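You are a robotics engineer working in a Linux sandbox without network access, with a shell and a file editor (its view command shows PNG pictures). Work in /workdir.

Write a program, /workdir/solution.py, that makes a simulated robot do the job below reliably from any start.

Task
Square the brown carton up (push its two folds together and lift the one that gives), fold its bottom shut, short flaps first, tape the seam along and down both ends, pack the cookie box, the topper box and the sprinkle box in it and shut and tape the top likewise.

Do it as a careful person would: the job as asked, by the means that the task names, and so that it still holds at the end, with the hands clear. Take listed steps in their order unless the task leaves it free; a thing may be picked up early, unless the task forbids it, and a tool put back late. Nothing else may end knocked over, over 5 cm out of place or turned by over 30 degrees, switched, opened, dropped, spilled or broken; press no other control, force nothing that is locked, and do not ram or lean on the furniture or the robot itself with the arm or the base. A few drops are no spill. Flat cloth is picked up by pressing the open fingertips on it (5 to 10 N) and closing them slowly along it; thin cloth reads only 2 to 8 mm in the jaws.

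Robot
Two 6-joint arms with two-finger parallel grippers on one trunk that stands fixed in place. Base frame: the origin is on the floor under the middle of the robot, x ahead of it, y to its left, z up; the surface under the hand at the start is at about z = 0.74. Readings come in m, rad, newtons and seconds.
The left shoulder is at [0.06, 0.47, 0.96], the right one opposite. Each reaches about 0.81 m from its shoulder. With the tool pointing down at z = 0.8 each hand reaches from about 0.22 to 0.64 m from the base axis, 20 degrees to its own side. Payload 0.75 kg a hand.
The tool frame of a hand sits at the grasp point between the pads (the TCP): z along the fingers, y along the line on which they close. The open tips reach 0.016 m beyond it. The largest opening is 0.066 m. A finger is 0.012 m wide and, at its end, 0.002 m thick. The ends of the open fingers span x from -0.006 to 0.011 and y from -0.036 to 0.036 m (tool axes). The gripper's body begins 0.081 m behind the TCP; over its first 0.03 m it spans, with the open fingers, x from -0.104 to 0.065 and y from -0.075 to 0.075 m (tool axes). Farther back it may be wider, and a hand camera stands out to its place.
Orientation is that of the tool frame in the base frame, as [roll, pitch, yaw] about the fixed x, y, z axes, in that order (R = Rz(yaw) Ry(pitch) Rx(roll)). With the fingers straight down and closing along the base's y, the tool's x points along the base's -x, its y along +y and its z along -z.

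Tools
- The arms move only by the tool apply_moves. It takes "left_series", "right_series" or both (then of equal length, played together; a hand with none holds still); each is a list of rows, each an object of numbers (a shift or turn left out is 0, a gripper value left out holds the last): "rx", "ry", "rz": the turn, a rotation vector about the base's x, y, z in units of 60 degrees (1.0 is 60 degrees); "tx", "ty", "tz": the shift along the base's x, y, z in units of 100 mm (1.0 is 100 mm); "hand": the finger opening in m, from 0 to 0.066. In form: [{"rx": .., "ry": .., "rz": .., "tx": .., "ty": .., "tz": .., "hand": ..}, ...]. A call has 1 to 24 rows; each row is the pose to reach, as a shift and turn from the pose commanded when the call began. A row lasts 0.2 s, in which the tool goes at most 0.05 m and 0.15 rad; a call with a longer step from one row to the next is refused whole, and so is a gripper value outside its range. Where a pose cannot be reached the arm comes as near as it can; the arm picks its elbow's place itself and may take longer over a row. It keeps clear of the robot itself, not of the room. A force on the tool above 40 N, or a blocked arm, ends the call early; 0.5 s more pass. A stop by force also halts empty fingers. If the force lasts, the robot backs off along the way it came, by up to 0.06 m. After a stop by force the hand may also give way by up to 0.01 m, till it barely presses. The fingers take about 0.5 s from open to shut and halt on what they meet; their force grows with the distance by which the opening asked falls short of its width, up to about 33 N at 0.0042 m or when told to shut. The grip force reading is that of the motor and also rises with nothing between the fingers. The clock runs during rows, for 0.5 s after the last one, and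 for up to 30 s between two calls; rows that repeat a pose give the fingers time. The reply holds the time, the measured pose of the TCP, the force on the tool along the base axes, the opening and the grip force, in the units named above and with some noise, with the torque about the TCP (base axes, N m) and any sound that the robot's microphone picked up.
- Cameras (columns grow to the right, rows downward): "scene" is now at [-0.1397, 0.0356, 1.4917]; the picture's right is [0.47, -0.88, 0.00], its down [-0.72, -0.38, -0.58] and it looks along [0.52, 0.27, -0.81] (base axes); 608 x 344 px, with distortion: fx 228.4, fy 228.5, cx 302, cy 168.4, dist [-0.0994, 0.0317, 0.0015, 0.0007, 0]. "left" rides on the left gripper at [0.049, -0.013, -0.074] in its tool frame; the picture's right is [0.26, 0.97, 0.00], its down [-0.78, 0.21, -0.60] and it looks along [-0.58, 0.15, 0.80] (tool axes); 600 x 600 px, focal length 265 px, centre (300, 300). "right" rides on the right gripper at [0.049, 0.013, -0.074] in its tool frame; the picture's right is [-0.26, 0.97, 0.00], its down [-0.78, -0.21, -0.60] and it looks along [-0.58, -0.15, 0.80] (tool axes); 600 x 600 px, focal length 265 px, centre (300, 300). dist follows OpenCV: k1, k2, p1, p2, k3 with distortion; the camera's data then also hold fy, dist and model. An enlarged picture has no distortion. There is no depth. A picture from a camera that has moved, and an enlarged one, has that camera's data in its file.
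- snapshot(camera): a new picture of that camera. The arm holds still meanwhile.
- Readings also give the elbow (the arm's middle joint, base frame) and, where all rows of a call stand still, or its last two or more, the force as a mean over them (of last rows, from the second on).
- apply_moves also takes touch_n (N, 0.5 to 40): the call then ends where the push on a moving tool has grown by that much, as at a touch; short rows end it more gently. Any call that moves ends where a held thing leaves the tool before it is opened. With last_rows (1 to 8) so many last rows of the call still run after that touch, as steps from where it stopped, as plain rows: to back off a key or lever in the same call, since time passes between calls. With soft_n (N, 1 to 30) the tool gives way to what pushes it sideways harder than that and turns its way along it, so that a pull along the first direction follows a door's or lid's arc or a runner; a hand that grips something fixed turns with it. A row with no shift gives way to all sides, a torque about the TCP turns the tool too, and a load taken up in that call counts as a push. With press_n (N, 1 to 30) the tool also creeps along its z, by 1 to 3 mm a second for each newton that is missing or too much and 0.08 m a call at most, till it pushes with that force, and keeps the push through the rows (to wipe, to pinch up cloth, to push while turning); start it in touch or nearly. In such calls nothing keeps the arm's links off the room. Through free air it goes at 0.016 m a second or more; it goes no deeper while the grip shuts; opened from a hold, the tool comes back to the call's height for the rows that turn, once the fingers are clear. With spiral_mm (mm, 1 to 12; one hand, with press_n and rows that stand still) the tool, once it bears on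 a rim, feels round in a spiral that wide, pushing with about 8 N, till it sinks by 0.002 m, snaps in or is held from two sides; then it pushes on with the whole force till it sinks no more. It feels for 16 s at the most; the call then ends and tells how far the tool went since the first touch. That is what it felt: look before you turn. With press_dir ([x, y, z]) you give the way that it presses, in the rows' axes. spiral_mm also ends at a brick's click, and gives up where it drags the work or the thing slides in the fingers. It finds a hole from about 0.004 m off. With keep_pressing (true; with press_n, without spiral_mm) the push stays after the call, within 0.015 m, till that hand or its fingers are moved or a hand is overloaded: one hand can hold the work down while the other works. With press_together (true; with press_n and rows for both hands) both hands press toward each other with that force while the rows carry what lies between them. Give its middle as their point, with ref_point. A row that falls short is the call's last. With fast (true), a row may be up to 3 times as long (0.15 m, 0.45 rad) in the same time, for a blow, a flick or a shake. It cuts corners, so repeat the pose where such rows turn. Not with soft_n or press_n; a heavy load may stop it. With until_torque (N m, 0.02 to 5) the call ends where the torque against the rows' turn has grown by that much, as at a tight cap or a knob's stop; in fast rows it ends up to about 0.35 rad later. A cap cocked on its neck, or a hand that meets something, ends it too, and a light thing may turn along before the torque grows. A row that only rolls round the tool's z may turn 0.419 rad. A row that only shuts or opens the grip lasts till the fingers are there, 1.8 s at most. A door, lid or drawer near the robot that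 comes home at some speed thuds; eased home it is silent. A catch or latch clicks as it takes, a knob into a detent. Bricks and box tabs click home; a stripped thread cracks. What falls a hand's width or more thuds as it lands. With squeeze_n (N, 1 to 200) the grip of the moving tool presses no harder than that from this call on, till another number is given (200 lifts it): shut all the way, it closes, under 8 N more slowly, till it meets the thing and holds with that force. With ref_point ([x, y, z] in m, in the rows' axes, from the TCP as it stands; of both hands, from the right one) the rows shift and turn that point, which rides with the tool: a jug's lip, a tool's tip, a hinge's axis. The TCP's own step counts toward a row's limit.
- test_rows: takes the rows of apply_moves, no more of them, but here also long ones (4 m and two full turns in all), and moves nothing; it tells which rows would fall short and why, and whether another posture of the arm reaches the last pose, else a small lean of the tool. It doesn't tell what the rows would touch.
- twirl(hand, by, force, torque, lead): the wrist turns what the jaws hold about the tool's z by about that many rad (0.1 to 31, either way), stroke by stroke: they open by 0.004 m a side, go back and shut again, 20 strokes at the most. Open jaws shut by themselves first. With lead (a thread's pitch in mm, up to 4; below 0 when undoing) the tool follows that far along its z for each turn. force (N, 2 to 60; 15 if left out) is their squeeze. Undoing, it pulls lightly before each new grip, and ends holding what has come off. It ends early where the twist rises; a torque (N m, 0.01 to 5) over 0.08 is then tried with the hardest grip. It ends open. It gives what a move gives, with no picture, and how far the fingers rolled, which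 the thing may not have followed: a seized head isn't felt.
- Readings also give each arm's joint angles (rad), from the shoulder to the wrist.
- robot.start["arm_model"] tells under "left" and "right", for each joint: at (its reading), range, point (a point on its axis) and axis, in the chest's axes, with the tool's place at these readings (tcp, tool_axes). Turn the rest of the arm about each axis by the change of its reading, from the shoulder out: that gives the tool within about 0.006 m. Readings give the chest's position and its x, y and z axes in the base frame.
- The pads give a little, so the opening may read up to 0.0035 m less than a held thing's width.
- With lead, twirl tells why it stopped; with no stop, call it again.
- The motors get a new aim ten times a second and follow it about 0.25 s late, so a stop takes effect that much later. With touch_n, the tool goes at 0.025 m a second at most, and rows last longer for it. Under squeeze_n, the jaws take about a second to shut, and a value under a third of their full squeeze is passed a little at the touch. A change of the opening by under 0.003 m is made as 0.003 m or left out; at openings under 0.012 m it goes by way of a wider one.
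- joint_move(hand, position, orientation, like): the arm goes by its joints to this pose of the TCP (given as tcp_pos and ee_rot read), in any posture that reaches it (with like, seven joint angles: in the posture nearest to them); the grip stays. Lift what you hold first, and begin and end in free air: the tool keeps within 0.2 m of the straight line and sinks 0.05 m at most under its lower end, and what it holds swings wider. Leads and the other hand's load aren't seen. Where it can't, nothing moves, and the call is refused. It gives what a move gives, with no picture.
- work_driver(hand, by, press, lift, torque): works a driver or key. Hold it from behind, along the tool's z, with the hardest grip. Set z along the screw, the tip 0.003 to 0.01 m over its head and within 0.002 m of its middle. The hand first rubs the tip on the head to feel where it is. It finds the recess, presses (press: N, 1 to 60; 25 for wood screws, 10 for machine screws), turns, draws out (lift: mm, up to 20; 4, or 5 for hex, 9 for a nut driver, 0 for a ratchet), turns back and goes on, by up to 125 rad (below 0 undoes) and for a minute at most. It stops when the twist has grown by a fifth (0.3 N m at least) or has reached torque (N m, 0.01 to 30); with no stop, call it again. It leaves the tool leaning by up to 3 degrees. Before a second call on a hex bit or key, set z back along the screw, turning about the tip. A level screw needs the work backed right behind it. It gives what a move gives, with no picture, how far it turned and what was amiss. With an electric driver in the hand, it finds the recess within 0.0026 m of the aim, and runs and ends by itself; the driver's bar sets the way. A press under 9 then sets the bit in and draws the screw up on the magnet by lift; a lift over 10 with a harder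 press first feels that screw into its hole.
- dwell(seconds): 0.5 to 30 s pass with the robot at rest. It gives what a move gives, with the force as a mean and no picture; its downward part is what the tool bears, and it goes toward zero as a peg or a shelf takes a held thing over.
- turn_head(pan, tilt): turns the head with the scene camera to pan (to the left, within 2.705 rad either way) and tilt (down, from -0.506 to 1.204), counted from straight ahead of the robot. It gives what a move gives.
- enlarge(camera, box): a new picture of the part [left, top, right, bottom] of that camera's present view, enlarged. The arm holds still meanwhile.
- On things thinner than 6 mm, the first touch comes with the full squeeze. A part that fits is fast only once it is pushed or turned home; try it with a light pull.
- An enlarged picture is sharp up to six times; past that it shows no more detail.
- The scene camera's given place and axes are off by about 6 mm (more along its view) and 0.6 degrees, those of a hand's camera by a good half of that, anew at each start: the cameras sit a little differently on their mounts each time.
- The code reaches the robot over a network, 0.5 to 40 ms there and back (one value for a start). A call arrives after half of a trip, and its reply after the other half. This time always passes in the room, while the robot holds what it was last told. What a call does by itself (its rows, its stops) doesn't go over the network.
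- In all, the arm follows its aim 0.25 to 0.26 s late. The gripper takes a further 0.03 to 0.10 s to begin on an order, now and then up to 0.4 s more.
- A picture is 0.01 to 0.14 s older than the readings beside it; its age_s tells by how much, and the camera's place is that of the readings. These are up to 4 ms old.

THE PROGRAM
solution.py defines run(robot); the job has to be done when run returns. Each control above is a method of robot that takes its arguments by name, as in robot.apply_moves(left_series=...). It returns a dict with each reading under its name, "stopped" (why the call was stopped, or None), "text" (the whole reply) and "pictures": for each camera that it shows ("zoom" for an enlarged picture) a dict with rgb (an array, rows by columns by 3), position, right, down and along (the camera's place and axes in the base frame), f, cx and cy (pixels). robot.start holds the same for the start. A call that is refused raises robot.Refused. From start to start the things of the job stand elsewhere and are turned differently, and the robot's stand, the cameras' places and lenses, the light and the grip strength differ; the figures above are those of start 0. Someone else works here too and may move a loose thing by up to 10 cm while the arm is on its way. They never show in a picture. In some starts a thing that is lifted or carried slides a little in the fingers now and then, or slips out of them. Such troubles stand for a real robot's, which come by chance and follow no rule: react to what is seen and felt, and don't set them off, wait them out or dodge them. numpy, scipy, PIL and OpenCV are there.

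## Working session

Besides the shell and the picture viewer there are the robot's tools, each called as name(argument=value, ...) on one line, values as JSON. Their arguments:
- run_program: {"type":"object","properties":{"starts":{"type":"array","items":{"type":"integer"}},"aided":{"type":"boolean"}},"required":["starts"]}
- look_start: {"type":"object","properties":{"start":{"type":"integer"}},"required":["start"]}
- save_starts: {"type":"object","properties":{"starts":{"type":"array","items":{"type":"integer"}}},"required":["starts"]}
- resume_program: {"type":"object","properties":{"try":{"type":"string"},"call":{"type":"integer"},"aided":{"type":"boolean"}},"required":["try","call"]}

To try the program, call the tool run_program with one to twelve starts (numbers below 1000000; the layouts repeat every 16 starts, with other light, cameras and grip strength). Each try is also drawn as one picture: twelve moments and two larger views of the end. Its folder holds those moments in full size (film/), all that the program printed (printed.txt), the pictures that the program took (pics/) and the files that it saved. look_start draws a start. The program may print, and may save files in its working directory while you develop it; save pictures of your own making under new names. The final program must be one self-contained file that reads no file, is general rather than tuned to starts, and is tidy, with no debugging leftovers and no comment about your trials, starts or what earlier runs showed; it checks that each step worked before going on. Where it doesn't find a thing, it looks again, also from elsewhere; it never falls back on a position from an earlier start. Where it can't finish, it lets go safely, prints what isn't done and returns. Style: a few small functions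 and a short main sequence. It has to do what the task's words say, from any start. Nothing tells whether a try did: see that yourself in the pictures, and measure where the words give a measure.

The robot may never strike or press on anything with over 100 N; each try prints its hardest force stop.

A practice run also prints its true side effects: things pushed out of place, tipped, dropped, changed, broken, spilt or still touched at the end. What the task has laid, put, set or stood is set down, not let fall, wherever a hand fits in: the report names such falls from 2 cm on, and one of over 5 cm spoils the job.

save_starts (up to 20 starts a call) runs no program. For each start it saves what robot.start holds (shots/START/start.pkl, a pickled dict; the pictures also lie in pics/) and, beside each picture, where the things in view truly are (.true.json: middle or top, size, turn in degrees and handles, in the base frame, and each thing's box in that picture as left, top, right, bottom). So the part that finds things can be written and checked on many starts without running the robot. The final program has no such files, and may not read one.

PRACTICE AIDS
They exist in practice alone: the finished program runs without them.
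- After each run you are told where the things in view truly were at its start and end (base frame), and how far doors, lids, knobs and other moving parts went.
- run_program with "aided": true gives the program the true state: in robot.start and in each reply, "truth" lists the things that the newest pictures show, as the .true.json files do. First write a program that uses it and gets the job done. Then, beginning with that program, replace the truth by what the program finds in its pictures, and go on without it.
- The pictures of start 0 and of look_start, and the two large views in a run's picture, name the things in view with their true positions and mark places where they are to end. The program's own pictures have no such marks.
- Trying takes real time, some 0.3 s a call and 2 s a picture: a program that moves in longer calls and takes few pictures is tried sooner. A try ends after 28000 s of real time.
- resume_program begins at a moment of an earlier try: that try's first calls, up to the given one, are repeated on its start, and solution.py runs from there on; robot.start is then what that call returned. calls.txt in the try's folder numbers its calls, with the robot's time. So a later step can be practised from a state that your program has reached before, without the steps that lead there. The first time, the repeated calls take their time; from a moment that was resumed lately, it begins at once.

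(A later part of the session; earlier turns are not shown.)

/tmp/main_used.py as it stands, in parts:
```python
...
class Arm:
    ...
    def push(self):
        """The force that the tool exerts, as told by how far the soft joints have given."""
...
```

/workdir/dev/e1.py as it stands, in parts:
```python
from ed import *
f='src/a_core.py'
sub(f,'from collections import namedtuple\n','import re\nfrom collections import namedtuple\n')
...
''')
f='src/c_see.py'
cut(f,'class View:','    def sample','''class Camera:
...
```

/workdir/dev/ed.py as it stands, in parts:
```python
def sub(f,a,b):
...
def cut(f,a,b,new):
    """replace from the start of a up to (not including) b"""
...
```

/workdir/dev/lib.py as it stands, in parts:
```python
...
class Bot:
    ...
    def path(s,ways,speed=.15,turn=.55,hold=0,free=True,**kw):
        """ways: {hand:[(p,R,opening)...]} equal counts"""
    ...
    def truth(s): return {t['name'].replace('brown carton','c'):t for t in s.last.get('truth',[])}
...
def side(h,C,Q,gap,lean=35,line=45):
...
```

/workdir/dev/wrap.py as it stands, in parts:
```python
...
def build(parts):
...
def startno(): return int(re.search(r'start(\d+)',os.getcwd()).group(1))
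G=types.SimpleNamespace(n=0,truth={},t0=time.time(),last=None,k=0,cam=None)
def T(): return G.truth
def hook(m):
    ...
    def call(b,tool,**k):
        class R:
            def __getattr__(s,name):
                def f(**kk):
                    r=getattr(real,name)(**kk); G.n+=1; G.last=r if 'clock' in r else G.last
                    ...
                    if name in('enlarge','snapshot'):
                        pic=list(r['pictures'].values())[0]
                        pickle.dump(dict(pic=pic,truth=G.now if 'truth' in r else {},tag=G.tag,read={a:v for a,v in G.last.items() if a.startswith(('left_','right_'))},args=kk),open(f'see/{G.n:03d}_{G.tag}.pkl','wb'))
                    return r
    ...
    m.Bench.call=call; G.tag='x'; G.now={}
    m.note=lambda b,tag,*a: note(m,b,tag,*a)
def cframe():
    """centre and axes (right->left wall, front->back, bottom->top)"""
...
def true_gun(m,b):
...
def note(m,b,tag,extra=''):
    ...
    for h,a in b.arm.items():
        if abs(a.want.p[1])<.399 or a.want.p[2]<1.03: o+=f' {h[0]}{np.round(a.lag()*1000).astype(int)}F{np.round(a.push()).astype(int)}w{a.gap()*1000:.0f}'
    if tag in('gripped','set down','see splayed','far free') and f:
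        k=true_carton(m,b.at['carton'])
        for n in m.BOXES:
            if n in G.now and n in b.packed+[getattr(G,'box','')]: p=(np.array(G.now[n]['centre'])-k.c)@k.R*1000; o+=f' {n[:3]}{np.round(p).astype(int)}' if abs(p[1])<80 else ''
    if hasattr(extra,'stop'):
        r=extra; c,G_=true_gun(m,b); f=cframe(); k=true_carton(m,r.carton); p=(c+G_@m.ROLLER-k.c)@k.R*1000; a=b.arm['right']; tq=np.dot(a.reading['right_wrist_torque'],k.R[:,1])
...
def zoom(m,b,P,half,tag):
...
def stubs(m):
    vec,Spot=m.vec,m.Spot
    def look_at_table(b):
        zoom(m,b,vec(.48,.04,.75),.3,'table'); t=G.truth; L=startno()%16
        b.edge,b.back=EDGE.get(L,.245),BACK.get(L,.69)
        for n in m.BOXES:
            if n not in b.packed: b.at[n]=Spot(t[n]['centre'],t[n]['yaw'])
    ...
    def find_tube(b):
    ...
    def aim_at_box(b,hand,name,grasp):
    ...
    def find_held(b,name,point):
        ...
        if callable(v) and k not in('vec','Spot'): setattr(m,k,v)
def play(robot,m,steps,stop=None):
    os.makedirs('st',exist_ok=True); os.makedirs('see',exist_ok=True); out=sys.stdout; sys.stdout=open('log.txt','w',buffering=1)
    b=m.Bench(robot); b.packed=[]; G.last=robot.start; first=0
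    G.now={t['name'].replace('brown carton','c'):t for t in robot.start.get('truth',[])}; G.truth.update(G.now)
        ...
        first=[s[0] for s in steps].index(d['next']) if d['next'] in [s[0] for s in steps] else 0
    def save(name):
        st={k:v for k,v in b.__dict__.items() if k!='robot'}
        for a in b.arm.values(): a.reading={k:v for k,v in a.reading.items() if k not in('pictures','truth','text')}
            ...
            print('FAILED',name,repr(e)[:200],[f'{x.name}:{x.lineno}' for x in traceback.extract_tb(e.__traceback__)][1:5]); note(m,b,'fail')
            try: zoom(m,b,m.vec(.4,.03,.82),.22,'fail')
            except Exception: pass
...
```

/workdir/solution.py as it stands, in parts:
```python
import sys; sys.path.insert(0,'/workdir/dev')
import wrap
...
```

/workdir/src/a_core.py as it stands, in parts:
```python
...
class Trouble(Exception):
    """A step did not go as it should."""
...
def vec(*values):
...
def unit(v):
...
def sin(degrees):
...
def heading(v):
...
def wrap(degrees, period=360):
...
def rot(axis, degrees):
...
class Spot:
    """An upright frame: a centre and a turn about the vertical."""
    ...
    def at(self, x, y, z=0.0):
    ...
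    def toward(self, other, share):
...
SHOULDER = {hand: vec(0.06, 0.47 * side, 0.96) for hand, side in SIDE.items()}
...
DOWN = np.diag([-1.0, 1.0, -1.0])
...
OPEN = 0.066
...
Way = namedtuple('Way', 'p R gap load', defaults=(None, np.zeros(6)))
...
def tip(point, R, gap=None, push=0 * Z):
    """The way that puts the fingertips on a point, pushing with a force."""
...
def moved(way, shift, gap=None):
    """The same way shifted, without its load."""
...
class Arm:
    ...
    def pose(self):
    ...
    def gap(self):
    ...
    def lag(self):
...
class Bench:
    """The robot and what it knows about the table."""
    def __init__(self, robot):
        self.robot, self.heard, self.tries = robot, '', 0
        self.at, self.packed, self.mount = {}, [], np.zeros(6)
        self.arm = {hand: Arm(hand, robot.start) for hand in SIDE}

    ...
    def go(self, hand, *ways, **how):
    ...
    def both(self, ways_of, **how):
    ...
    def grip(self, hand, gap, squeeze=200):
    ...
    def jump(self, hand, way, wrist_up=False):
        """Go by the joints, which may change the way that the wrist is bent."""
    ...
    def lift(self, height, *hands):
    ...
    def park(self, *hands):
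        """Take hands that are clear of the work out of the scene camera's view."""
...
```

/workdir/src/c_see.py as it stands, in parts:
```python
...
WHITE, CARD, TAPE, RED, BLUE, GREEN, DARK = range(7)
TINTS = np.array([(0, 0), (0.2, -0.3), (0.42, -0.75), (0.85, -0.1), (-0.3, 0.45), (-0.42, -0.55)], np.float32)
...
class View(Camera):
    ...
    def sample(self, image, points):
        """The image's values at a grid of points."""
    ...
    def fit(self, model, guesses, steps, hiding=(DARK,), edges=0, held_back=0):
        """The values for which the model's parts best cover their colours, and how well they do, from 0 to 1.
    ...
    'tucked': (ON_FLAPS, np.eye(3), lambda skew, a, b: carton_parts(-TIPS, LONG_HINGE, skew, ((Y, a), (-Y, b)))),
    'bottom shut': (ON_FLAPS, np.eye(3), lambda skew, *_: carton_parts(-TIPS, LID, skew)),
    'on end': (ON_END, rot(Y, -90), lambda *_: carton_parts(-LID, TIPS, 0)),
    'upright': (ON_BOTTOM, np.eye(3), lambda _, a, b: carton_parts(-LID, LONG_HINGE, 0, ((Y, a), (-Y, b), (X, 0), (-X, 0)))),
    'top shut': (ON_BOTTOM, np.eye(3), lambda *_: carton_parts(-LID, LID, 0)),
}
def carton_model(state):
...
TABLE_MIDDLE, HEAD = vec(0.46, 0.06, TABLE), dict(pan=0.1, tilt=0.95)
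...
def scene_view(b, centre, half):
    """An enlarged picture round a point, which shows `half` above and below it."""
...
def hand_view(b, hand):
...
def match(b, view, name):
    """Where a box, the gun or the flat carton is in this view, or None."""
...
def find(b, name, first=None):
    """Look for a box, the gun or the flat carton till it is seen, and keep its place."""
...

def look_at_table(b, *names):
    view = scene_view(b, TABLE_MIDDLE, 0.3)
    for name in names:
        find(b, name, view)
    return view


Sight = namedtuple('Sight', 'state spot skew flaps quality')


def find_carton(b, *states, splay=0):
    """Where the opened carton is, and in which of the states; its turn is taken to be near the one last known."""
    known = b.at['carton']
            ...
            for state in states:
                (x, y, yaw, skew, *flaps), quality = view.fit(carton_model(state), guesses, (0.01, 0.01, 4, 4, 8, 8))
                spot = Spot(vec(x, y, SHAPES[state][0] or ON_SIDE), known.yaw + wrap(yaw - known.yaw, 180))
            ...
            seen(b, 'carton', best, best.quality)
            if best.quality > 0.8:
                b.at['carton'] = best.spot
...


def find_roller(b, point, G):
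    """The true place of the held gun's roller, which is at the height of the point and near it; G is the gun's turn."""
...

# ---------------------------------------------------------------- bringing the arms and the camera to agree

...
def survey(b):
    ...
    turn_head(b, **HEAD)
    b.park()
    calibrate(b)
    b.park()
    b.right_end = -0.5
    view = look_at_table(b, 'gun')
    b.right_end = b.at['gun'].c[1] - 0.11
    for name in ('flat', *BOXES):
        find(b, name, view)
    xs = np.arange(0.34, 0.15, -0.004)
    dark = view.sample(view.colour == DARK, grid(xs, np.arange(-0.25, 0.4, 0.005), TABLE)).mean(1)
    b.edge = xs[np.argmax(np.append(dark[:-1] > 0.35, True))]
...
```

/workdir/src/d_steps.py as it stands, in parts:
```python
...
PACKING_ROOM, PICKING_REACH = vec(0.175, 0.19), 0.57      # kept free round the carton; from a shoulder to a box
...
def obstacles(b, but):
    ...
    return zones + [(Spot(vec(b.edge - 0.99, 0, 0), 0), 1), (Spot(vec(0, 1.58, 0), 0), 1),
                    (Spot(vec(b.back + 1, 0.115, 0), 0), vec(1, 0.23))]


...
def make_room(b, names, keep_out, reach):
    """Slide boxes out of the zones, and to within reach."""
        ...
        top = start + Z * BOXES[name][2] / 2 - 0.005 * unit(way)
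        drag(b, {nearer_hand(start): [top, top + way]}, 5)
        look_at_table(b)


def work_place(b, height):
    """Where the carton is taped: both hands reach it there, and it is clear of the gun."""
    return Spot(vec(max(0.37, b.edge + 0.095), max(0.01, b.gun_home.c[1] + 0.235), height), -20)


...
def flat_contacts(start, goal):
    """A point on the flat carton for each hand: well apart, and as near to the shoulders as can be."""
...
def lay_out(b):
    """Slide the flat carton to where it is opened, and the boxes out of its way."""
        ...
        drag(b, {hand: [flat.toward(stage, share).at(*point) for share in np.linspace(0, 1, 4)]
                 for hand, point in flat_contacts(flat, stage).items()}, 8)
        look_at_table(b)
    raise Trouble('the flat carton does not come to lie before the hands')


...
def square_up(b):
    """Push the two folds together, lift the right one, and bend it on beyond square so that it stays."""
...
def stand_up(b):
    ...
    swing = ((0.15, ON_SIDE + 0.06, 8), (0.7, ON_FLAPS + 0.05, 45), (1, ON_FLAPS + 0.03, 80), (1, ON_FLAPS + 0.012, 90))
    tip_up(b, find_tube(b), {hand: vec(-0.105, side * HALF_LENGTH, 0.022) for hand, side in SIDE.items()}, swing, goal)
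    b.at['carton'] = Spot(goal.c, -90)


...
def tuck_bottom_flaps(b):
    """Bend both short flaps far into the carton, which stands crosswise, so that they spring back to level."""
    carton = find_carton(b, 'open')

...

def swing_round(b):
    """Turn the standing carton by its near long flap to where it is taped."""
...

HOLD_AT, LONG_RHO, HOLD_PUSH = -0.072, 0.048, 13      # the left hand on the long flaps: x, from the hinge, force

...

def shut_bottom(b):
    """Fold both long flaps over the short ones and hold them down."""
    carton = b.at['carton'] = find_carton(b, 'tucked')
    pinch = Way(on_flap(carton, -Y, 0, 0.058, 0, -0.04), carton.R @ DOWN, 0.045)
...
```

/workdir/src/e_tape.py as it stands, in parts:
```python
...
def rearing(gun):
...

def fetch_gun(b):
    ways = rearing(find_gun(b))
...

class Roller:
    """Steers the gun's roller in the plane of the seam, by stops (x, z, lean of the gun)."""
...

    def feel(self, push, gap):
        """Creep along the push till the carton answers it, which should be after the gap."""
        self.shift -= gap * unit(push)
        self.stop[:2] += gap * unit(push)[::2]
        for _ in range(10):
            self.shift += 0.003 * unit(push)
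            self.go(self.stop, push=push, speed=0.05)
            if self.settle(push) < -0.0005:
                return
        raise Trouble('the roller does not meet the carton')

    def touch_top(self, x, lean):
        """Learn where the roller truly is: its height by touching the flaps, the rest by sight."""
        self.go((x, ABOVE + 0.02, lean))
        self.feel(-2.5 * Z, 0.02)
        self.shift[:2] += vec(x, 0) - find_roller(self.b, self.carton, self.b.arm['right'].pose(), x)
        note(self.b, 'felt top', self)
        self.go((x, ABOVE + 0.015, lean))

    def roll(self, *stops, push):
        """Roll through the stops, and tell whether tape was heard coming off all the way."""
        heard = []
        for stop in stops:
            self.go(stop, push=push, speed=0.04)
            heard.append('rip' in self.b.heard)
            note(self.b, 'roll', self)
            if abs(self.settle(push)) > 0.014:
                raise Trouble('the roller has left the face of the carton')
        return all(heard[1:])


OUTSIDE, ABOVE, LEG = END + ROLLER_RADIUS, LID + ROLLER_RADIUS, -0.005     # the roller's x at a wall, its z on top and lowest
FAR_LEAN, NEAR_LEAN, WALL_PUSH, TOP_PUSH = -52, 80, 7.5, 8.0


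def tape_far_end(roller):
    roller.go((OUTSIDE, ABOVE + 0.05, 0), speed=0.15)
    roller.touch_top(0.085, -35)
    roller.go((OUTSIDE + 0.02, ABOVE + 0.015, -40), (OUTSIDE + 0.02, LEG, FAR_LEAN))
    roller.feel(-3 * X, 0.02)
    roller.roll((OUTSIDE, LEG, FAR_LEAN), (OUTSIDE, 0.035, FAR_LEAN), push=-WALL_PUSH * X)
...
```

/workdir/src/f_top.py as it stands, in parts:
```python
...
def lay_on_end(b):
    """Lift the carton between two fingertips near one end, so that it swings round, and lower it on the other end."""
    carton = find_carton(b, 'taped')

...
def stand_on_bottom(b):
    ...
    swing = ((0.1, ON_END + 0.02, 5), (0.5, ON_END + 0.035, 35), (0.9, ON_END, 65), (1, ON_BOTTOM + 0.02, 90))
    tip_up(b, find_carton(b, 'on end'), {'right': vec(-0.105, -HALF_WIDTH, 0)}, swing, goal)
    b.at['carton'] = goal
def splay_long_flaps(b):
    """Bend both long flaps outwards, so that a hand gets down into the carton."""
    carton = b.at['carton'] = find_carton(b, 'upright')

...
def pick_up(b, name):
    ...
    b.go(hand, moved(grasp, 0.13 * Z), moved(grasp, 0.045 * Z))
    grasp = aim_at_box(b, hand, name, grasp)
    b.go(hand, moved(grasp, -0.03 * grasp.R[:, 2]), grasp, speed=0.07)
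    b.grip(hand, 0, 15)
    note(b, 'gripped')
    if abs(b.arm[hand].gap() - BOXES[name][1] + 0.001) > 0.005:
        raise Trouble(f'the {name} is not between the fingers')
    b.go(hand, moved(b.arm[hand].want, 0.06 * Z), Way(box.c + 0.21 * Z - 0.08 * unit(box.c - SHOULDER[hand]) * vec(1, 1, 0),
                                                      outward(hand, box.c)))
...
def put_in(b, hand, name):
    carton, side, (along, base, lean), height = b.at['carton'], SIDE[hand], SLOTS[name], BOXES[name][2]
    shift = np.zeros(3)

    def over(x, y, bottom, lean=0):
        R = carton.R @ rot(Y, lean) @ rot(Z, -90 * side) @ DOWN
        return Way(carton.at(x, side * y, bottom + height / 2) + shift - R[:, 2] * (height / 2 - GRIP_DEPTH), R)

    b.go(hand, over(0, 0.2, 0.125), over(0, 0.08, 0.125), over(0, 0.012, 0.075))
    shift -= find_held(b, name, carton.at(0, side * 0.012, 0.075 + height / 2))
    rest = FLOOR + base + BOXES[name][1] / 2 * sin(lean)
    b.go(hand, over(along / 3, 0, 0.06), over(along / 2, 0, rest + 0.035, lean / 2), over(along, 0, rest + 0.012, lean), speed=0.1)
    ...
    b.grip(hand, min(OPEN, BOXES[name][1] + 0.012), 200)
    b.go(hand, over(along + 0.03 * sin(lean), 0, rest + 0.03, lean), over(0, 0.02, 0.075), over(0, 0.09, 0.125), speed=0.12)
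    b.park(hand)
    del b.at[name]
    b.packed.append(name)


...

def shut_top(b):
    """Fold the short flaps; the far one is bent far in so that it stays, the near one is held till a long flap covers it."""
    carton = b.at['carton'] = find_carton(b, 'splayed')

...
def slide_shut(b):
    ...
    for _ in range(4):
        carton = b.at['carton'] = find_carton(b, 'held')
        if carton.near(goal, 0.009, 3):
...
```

```bash
cd /workdir/dev && cat > e2.py <<'EOF'
from ed import *
D,E,F,C,A='src/d_steps.py','src/e_tape.py','src/f_top.py','src/c_see.py','src/a_core.py'
sub(A,"self.at, self.packed, self.mount = {}, [], np.zeros(6)","self.at, self.put_back, self.mount = {}, {}, np.zeros(6)")
sub(C,"view.fit(carton_model(state), guesses, (0.01, 0.01, 4, 4, 8, 8))","view.fit(carton_model(state), guesses, (0.01, 0.01, 4, 4, 8, 8),\n                                                             (DARK, RED, BLUE, GREEN), held_back=(0, 0, 0, 5, 5, 5))")
sub(C,"if best.quality > 0.8:","if best.quality > 0.75:")
sub(C,"""    b.right_end = b.at['gun'].c[1] - 0.11
""","""    b.gun_home, b.right_end = b.at['gun'], b.at['gun'].c[1] - 0.11
""")
sub(C,"""def look_at_table(b, *names):
    view = scene_view(b, TABLE_MIDDLE, 0.3)
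    for name in names:
        find(b, name, view)
    return view
""","""def look_at_table(b, *names):
    view = scene_view(b, TABLE_MIDDLE, 0.3)
    for name in names:
        find(b, name, view)
    return view


def still_there(b, hand, name):
    \"\"\"Look with the camera of the hand that is about to take a thing whether it has stayed in its place.\"\"\"
    spot = match(b, hand_view(b, hand), name)
    return spot is not None and spot.near(b.at[name], 0.018, 10)
""")
sub(C,"""# ---------------------------------------------------------------- bringing the arms""","""def tape_marks(view, carton, lane):
    \"\"\"For points along the seam or a wall, how much more orange the middle is than the card on either side.\"\"\"
    def orange(*bands):
        ys = np.concatenate([np.linspace(*band, 8) for band in bands])
        points = carton.c + (lane[:, None] + ys[:, None] * Y) @ carton.R.T
        return np.median(view.sample(view.tint @ unit(TINTS[TAPE] - TINTS[CARD]), points), 1)

    return orange((-0.016, 0.016)) - orange((-0.06, -0.038), (0.038, 0.06))


# ---------------------------------------------------------------- bringing the arms""")
sub(D,"(Spot(vec(b.back + 1, 0.115, 0), 0), vec(1, 0.23))]","(Spot(vec(1.64, 0.115, 0), 0), vec(1, 0.23))]")
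sub(D,"""top + way]}, 5)
        look_at_table(b)""","""top + way]}, 5)
        look_at_table(b, *names)""")
sub(D,"height), -20)","height), -27)")
sub(D,"""flat_contacts(flat, stage).items()}, 8)
        look_at_table(b)""","""flat_contacts(flat, stage).items()}, 8)
        look_at_table(b, 'flat', *BOXES)""")
sub(D,"""    b.park()
    del b.at['flat']
""","""    b.park()


def open_carton(b):
    look_at_table(b, 'flat', *BOXES)
    lay_out(b)
    square_up(b)
    flat = b.at.pop('flat')
    b.at['carton'] = Spot(flat.at(0, FLAT_HALF[1] - HALF_LENGTH, HALF_WIDTH), flat.yaw)
""")
sub(D,"tip_up(b, find_tube(b), {","tip_up(b, find_carton(b, 'tube').spot, {")
sub(D,"carton = find_carton(b, 'open')","carton = find_carton(b, 'open').spot")
cut(D,"def swing_round(b):","HOLD_AT, LONG_RHO",'''def swing_round(b, carton, goal):
    """Turn the standing carton by its right long flap to a new place."""
    def pinching(share, up, gap):
        spot = carton.toward(goal, share)
        return Way(on_flap(spot, -Y, 0, 0.058 + up, 0), spot.R @ DOWN, gap)

    b.go('right', pinching(0, 0.07, 0.045), pinching(0, 0, 0.045))
    b.grip('right', 0)
    if not 0.001 < b.arm['right'].gap() < 0.008:
        raise Trouble('the long flap is not between the fingers')
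    b.go('right', *[pinching(share, 0.001, 0) for share in (0.25, 0.5, 0.75, 1)], speed=0.12, touching=True)
    b.grip('right', 0.04)
    b.lift(0.06, 'right')
    b.park('right')
    b.at['carton'] = goal


def bring_to_work_place(b):
    goal = work_place(b, ON_FLAPS)
    for _ in range(4):
        carton = find_carton(b, 'tucked').spot
        if carton.near(goal, 0.018, 5):
            return
        swing_round(b, carton, goal)
    raise Trouble('the carton does not follow the hand')


''')
sub(D,"carton = b.at['carton'] = find_carton(b, 'tucked')","carton = find_carton(b, 'tucked').spot")

cut(E,"def fetch_gun(b):","class Roller:",'''def fetch_gun(b, carton):
    for _ in range(4):
        ways = rearing(find(b, 'gun'))
        b.grip('right', 0.05)
        b.jump('right', moved(ways[0], 0.12 * Z), wrist_up=True)
        b.go('right', moved(ways[0], 0.06 * Z))
        if still_there(b, 'right', 'gun'):
            b.go('right', ways[0], speed=0.08)
            b.go('right', ways[0]._replace(gap=0), hold=3, touching=True)
            note(b, 'gun gripped')
            if 0.017 < b.arm['right'].gap() < 0.026:
                b.put_back['right'] = lambda: return_gun(b, carton)
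                b.go('right', *ways[1:], speed=0.12, touching=True)
                b.go('right', ways[-1]._replace(p=ways[-1].p + 0.08 * Z), hanging(carton, 10))
                return
            b.grip('right', 0.05)
        b.lift(0.08, 'right')
        b.park('right')
    raise Trouble('the handle of the gun does not come between the fingers')


def return_gun(b, carton):
    ways = rearing(b.gun_home)[::-1]
    b.go('right', hanging(carton, 30), *[ways[0]._replace(p=ways[0].p + up * Z) for up in (0.1, 0.03)])
    b.go('right', *ways, speed=0.08, touching=True)
    b.grip('right', 0.05)
    b.put_back.clear()
    b.lift(0.12, 'right')
    b.park('right')


''')
cut(E,"    def feel(self, push, gap):",None,'''    def feel(self, push, gap):
        """Creep along the push till the carton answers it, which should be after the gap."""
        self.shift -= gap * unit(push)
        self.stop[:2] += gap * unit(push)[::2]
        for _ in range(16):
            self.shift += 0.003 * unit(push)
            self.go(self.stop, push=push, speed=0.05)
            if self.settle(push) < -0.0005:
                return
        raise Trouble('the roller does not meet the carton')

    def touch_top(self, x, y, lean):
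        """Learn where the roller truly is: its height by touching the flaps, the rest by sight."""
        self.shift[1] += y
        self.go((x, ABOVE + 0.02, lean))
        self.feel(-2.5 * Z, 0.02)
        point = self.carton.at(x, y, ABOVE)
        found = find_roller(self.b, point, self.b.arm['right'].pose().R @ GUN_GRIP.R.T)
        note(self.b, 'felt top', self)
        self.shift += (point - found) @ self.carton.R - y * Y
        self.go((x, ABOVE + 0.015, lean))

    def roll(self, *stops, push):
        """Roll through the stops, and count at how many tape was heard coming off."""
        count = 0
        for stop in stops:
            self.go(stop, push=push, speed=0.04)
            count += 'rip' in self.b.heard
            note(self.b, 'roll', self)
            if abs(self.settle(push)) > 0.02:
                raise Trouble('the roller has left the face of the carton')
        return count


OUTSIDE, ABOVE, LEG = END + ROLLER_RADIUS, LID + ROLLER_RADIUS, 0.002      # the roller's x at a wall, its z on top and lowest
FAR_LEAN, NEAR_LEAN, WALL_PUSH, TOP_PUSH = -52, 80, 7.5, 8.0


def tape_far_end(roller):
    """Roll up the far wall till the roller gets over its edge."""
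    roller.go((OUTSIDE - 0.02, ABOVE + 0.05, 0), speed=0.15)
    roller.touch_top(0.085, -0.045, -35)
    roller.go((OUTSIDE + 0.02, ABOVE + 0.015, -40), (OUTSIDE + 0.02, LEG, FAR_LEAN))
    roller.feel(-3 * X, 0.02)
    roller.roll((OUTSIDE, LEG, FAR_LEAN), (OUTSIDE, 0.035, FAR_LEAN), push=-WALL_PUSH * X)
    at_wall = roller.shift[0]
    for z in np.arange(0.05, ABOVE + 0.045, 0.012):
        roller.go((OUTSIDE, z, FAR_LEAN + 3), push=-WALL_PUSH * X, speed=0.03)
        note(roller.b, 'far top', roller)
        roller.settle(-X)
        if roller.shift[0] < at_wall - 0.012:
            break
    roller.shift += vec(at_wall - roller.shift[0], 0, z - ABOVE)
    roller.go((END - 0.012, ABOVE + 0.02, FAR_LEAN + 10))


def tape_along(roller, rips):
    """Roll along the seam towards the robot; the left hand lets go once tape was heard coming off so many times."""
    b, carton = roller.b, roller.carton
    for _ in range(3):
        roller.touch_top(END - 0.018, 0, 0)
        roller.go((END - 0.008, ABOVE + 0.01, 0))
        rips -= roller.roll(*[(x, ABOVE, 0) for x in (END - 0.008, 0.07, 0.037, 0.005)], push=-TOP_PUSH * Z)
        if rips <= 0:
            break
        roller.go((0.005, ABOVE + 0.02, 0))
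    else:
        raise Trouble('the tape does not stick')
    b.go('left', moved(b.arm['left'].want, 0.02 * Z), moved(b.arm['left'].want, carton.R @ vec(-0.05, 0.17, 0.07), 0.04))
    roller.roll(*[(x, ABOVE, 8) for x in (-0.025, -0.055, -0.085)], push=-TOP_PUSH * Z)
    roller.go((-END - 0.012, ABOVE, 8), push=-TOP_PUSH * Z, speed=0.03)
    note(b, 'near top', roller)
    roller.go((-END - 0.012, ABOVE + 0.02, 8), (-END, ABOVE + 0.02, 40))


def steady(carton, up=0.0, push=0 * Z):
    """The left fingertips on the far half of the taped flaps, clear of the gun at the near wall."""
    point = carton.at(0.03, 0.025, LID + up)
    return tip(point, rot(Z, heading(point - SHOULDER['left']) - 25) @ rot(Y, -55) @ DOWN, 0, push)


def tape_near_end(roller):
    """Roll down the near wall, and tip the blade against it to cut the tape."""
    b, carton = roller.b, roller.carton
    low_lean = np.interp(carton.c[2], (ON_BOTTOM, ON_FLAPS), (74, NEAR_LEAN))     # keeps the wrist off the robot's base
    roller.touch_top(-0.075, 0, NEAR_LEAN)
    roller.go((-OUTSIDE - 0.018, ABOVE + 0.015, NEAR_LEAN), (-OUTSIDE - 0.018, 0.046, NEAR_LEAN))
    roller.shift[2] += roller.lag()[2]
    b.go('left', steady(carton, 0.06), steady(carton, 0.015))
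    b.go('left', steady(carton, 0, -13 * Z), speed=0.06, touching=True)
    roller.feel(3 * X, 0.018)
    low = LEG + 0.006
    roller.roll((-OUTSIDE, 0.046, NEAR_LEAN), (-OUTSIDE, 0.025, NEAR_LEAN), (-OUTSIDE, low, low_lean), push=WALL_PUSH * X)
    roller.go((-OUTSIDE - 0.012, low, low_lean - 5), (-OUTSIDE - 0.025, low, 30))
    roller.feel(4 * X, 0.02)
    note(b, 'cut', roller)
    roller.go((-OUTSIDE - 0.04, low, 30), (-OUTSIDE - 0.04, ABOVE + 0.05, 30))


def bare_parts(b, state):
    """Look at the seam and at both ends, and name the parts that lack tape."""
    carton = find_carton(b, state).spot
    above = scene_view(b, carton.c + 0.03 * Z, 0.13)
    b.go('right', Way(carton.at(0.2, -0.1, LID + 0.04), rot(Z, carton.yaw + 125) @ DOWN, OPEN))
    behind = hand_view(b, 'right')
    b.park('right')
    heights = np.linspace(0.018, 0.042, 5)[:, None] * Z
    marks = {'far end': tape_marks(behind, carton, END * X + heights), 'near end': tape_marks(above, carton, heights - END * X),
             'seam': tape_marks(above, carton, LID * Z + np.linspace(-0.1, 0.1, 21)[:, None] * X)}
    seen(b, 'tape', marks, 0)
    return [part for part, values in marks.items() if values.min() < -9]
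''')

sub(F,"carton = find_carton(b, 'taped')","carton = find_carton(b, 'bottom shut').spot")
sub(F,"tip_up(b, find_carton(b, 'on end'),","tip_up(b, find_carton(b, 'on end').spot,")
sub(F,"carton = b.at['carton'] = find_carton(b, 'upright')","carton = find_carton(b, 'upright').spot")
sub(F,"""    grasp = aim_at_box(b, hand, name, grasp)
    b.go(hand, moved(grasp, -0.03 * grasp.R[:, 2]), grasp, speed=0.07)
    b.grip(hand, 0, 15)
""","""    if not still_there(b, hand, name):
        raise Trouble(f'the {name} is no longer where it was')
    b.go(hand, moved(grasp, -0.03 * R[:, 2]))
    b.go(hand, moved(grasp, -0.011 * R[:, 2]), speed=0.05, touching=True)
    note(b, 'astride')
    if b.arm[hand].lag()[2] < -0.005:
        raise Trouble(f'a finger meets the top of the {name}')
    b.go(hand, grasp, speed=0.05, touching=True)
    b.grip(hand, 0, 15)
""")
sub(F,"""    b.go(hand, moved(b.arm[hand].want, 0.06 * Z), Way(box.c""","""    b.put_back[hand] = lambda: b.go(hand, moved(grasp, 0.2 * Z, 0), moved(grasp, 0.02 * Z, 0), moved(grasp, 0.001 * Z, 0), touching=True)
    b.go(hand, moved(b.arm[hand].want, 0.06 * Z), Way(box.c""")
sub(F,"""    shift = np.zeros(3)

    def over""","""
    def over""")
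sub(F,"bottom + height / 2) + shift - R","bottom + height / 2) - R")
sub(F,"""    shift -= find_held(b, name, carton.at(0, side * 0.012, 0.075 + height / 2))
""","""    note(b, 'over')
""")
sub(F,"""    b.go(hand, over(along + 0.03 * sin(lean), 0, rest + 0.03, lean), over(0, 0.02, 0.075), over(0, 0.09, 0.125), speed=0.12)
    b.park(hand)
    del b.at[name]
    b.packed.append(name)
""","""    b.put_back.clear()
    del b.at[name]
    b.go(hand, over(along + 0.03 * sin(lean), 0, rest + 0.03, lean), over(0, 0.02, 0.075), speed=0.12)
    hand_view(b, hand)
    b.go(hand, over(0, 0.09, 0.125))
    b.park(hand)
""")
sub(F,"""    look_at_table(b)
    make_room(b, [name], [(b.at['carton'], PACKING_ROOM)], PICKING_REACH)
    b.at['carton'] = find_carton(b, 'splayed')
""","""    find(b, name)
    make_room(b, [name], [(b.at['carton'], PACKING_ROOM)], PICKING_REACH)
    find_carton(b, 'upright', splay=45)
""")
sub(F,"carton = b.at['carton'] = find_carton(b, 'splayed')","carton = find_carton(b, 'upright', splay=45).spot")
sub(F,"carton = b.at['carton'] = find_carton(b, 'held')","carton = find_carton(b, 'top shut').spot")
open('/workdir/src/g_main.py','w').write('''

# ---------------------------------------------------------------- the job

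def let_go(b):
    """Put back what is still held, open the fingers and take the hands out of the way."""
    for hand, put_back in list(b.put_back.items()):
        if b.arm[hand].gap() > 0.015:
            b.lift(0.1, hand)
            put_back()
    b.put_back.clear()
    for hand, arm in b.arm.items():
        if arm.gap() > 0.001:
            b.grip(hand, min(OPEN, arm.gap() + 0.014))
    b.both(lambda hand: [moved(b.arm[hand].want, max(0, 1.02 - b.arm[hand].want.p[2]) * Z)])
    b.park()


def attempt(b, step, *arguments):
    """Try a step till it works, and tell whether it did."""
    for b.tries in range(4):
        try:
            if b.tries:
                let_go(b)
            step(b, *arguments)
            return True
        except (Trouble, b.robot.Refused) as trouble:
            print('Trouble:', trouble)
            note(b, 'trouble')
    return False
''')
EOF
python e2.py && cd /workdir && python - <<'EOF'
import re
s=open('dev/wrap.py').read()
i=s.index('EDGE={0'); j=s.index('def play(')
s=s[:i]+'''def true_flat(m):
    i=G.truth['c inside']; a=i['yaw']; c=m.vec(*i['top'])+m.rot(m.Z,a+90)@m.vec(.0415,-.075,0); return m.Spot(m.vec(c[0],c[1],.74),a+90)
def seen(m,b,name,v,q):
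    I=lambda x:str(np.round(np.array(x)*1000).astype(int)); t=G.truth; o=None
    if name=='calibration': o='cam%s%s L%s R%s miss%s'%(np.degrees(v[:3]).round(1),I(v[3:6]),np.degrees(v[6:11]).round(1),np.degrees(v[12:17]).round(1),I([np.linalg.norm(x) for x in q]))
    elif name=='roll': o='%.1f q%.2f'%(v,q)
    elif name=='tape': o=' '.join(k[:4]+str(np.round(x*100).astype(int)) for k,x in v.items())
    elif name=='roller':
        o='%s %.0f %.0f q%.2f'%(I(v[:2]),v[2],v[3],q)
        if 'red tape gun' in t: c,G_=true_gun(m,b); o='err%s '%I((np.append(v[:2],0)-c-G_@m.ROLLER)[:2]@b.at['carton'].R[:2,:2])+o[o.index(']')+1:]
    elif name=='carton':
        f=cframe(); o='%s %s %.0f skew%.0f fl%.0f,%.0f q%.2f'%(v.state,I(v.spot.c[:2]),v.spot.yaw,v.skew,*v.flaps.values(),q)
        if f: o+=' err%s%.1f'%(I((v.spot.c-f[0])[:2]),m.wrap(v.spot.yaw-m.heading(f[1][:,0] if v.state!='on end' else f[1][:,1]),90))
    else:
        o='%s%.0f q%.2f'%(I(v[:2]),v[2],q)
        if t:
            k=true_flat(m) if name=='flat' else t['red tape gun' if name=='gun' else name]; k=k if name=='flat' else m.Spot(k['centre'],k['yaw'])
            e=m.vec(*v[:2])-k.c[:2]; a=m.wrap(v[2]-k.yaw,360 if name=='gun' else 180); o+=' err%s%.1f'%(I(e@k.R[:2,:2]),a)
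            old=G.L.get(name); G.L[name]=k
            if old and old.near(k,.002,1) and G.pic=='zoom' and np.linalg.norm(e)<.006 and abs(a)<4 and q>.75: return
    print(re.sub(r'\\[ +','[',re.sub(' +',' ',f'  see[{G.n}] {name[:6]}{"" if G.pic=="zoom" else "@"+G.pic} {o}')))
    if name=='carton' and G.now: note(m,b,v.state)
'''+s[j:]
s=s.replace("G=types.SimpleNamespace(","G=types.SimpleNamespace(L={},pic='zoom',")
s=s.replace("pic=list(r['pictures'].values())[0]","G.pic,pic=list(r['pictures'].items())[0]")
s=s.replace("args=kk),","args=kk,mount=b.mount,off={h:a.offset.copy() for h,a in b.arm.items()},at={n:(x.c,x.yaw) for n,x in b.at.items()}),")
s=s.replace("{G.n:03d}_{G.tag}.pkl","{G.n:03d}_{G.tag}_{G.pic[0]}.pkl")
s=s.replace("    m.note=lambda b,tag,*a: note(m,b,tag,*a)","    m.note=lambda b,tag,*a: note(m,b,tag,*a); m.seen=lambda b,*a: seen(m,b,*a)")
s=s.replace("F{np.round(a.push()).astype(int)}","")
s=s.replace("if tag in('gripped','set down','see splayed','far free') and f:","if tag in('astride','gripped'):\n        for n in m.BOXES:\n            for h,a in b.arm.items():\n                if n in G.now and np.linalg.norm(a.pose().p-G.now[n]['centre'])<.05: o+=f\" {n[:3]}{np.round((G.now[n]['centre']-a.pose().p)@a.pose().R*1000,1)}\"\n    if tag in('over','set down','upright','far free') and f:")
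s=s.replace("if n in G.now and n in b.packed+[getattr(G,'box','')]:","if n in G.now:")
s=s.replace("    if hasattr(extra,'stop'):","    if hasattr(extra,'stop') and 'red tape gun' not in G.truth: r=extra; extra=''; o=f'[{G.n}] {tag} {np.round(r.stop*(1000,1000,1)).astype(int)} lag{np.round(r.lag()*1000).astype(int)} sh{np.round(r.shift*1000).astype(int)} {b.heard[:9]}'\n    if hasattr(extra,'stop'):")
s=s.replace("            def __getattr__(s,name):\n","            def __getattr__(s,name):\n")
s=s.replace("b=m.Bench(robot); b.packed=[];","b=m.Bench(robot);")
s=s.replace("if k!='robot'}","if k not in('robot','put_back')}")
s=s.replace("        save(name)\n","        save(name); G.tag=name\n")
s=s.replace("try: zoom(m,b,m.vec(.4,.03,.82),.22,'fail')","try: G.tag='fail'; m.scene_view(b,m.vec(.4,.03,.82),.22)")
open('dev/wrap.py','w').write(s)
EOF
cat > dev/sol_main.py <<'EOF'
import sys; sys.path.insert(0,'/workdir/dev')
import wrap
STOP='end'
def run(robot):
    m=wrap.build('abcdefg'); wrap.hook(m); Z=m.Z
    def att(f,*a):
        def g(b):
            if not m.attempt(b,f,*a): raise m.Trouble('gave up')
        return g
    def gun(state):
        def g(b): c=m.find_carton(b,state).spot; m.fetch_gun(b,c); b.r=m.Roller(b,c)
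        return g
    def far(b): b.r.b=b; m.tape_far_end(b.r)
    def along(b): b.r.b=b; m.tape_along(b.r,2)
    def near(state):
        def g(b):
            b.r.b=b; c=b.r.carton; m.tape_near_end(b.r); m.return_gun(b,c); b.lift(.08,'left'); b.park('left'); m.bare_parts(b,state); m.find(b,'gun')
        return g
    B,T='bottom shut','top shut'
    steps=[('survey',m.survey),('open',att(m.open_carton)),('stand',m.stand_up),('tuck',m.tuck_bottom_flaps),('swing',m.bring_to_work_place),('shut_bottom',m.shut_bottom),
      ('gun',gun(B)),('far',far),('along',along),('near',near(B)),('flip',m.lay_on_end),('upright',m.stand_on_bottom),('splay',m.splay_long_flaps),
      *[(n.split()[0],att(m.pack,n)) for n in m.BOXES],('shut_top',m.shut_top),('slide',m.slide_shut),('gun2',gun(T)),('far2',far),('along2',along),('near2',near(T)),('end',None)]
    wrap.play(robot,m,steps,STOP)
EOF
sed "s/STOP='end'/STOP='stand'/" dev/sol_main.py > solution.py; cat src/*.py > /tmp/all.py; python -m pyflakes /tmp/all.py 2>&1 | grep -v "'note'\|'seen'" | head; python -c "
import sys; sys.path.insert(0,'/workdir/dev'); import os; os.chdir('/tmp'); import wrap; m=wrap.build('abcdefg'); wrap.hook(m); print('ok')"
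```

```text
python3.13: No module named pyflakes
ok
```

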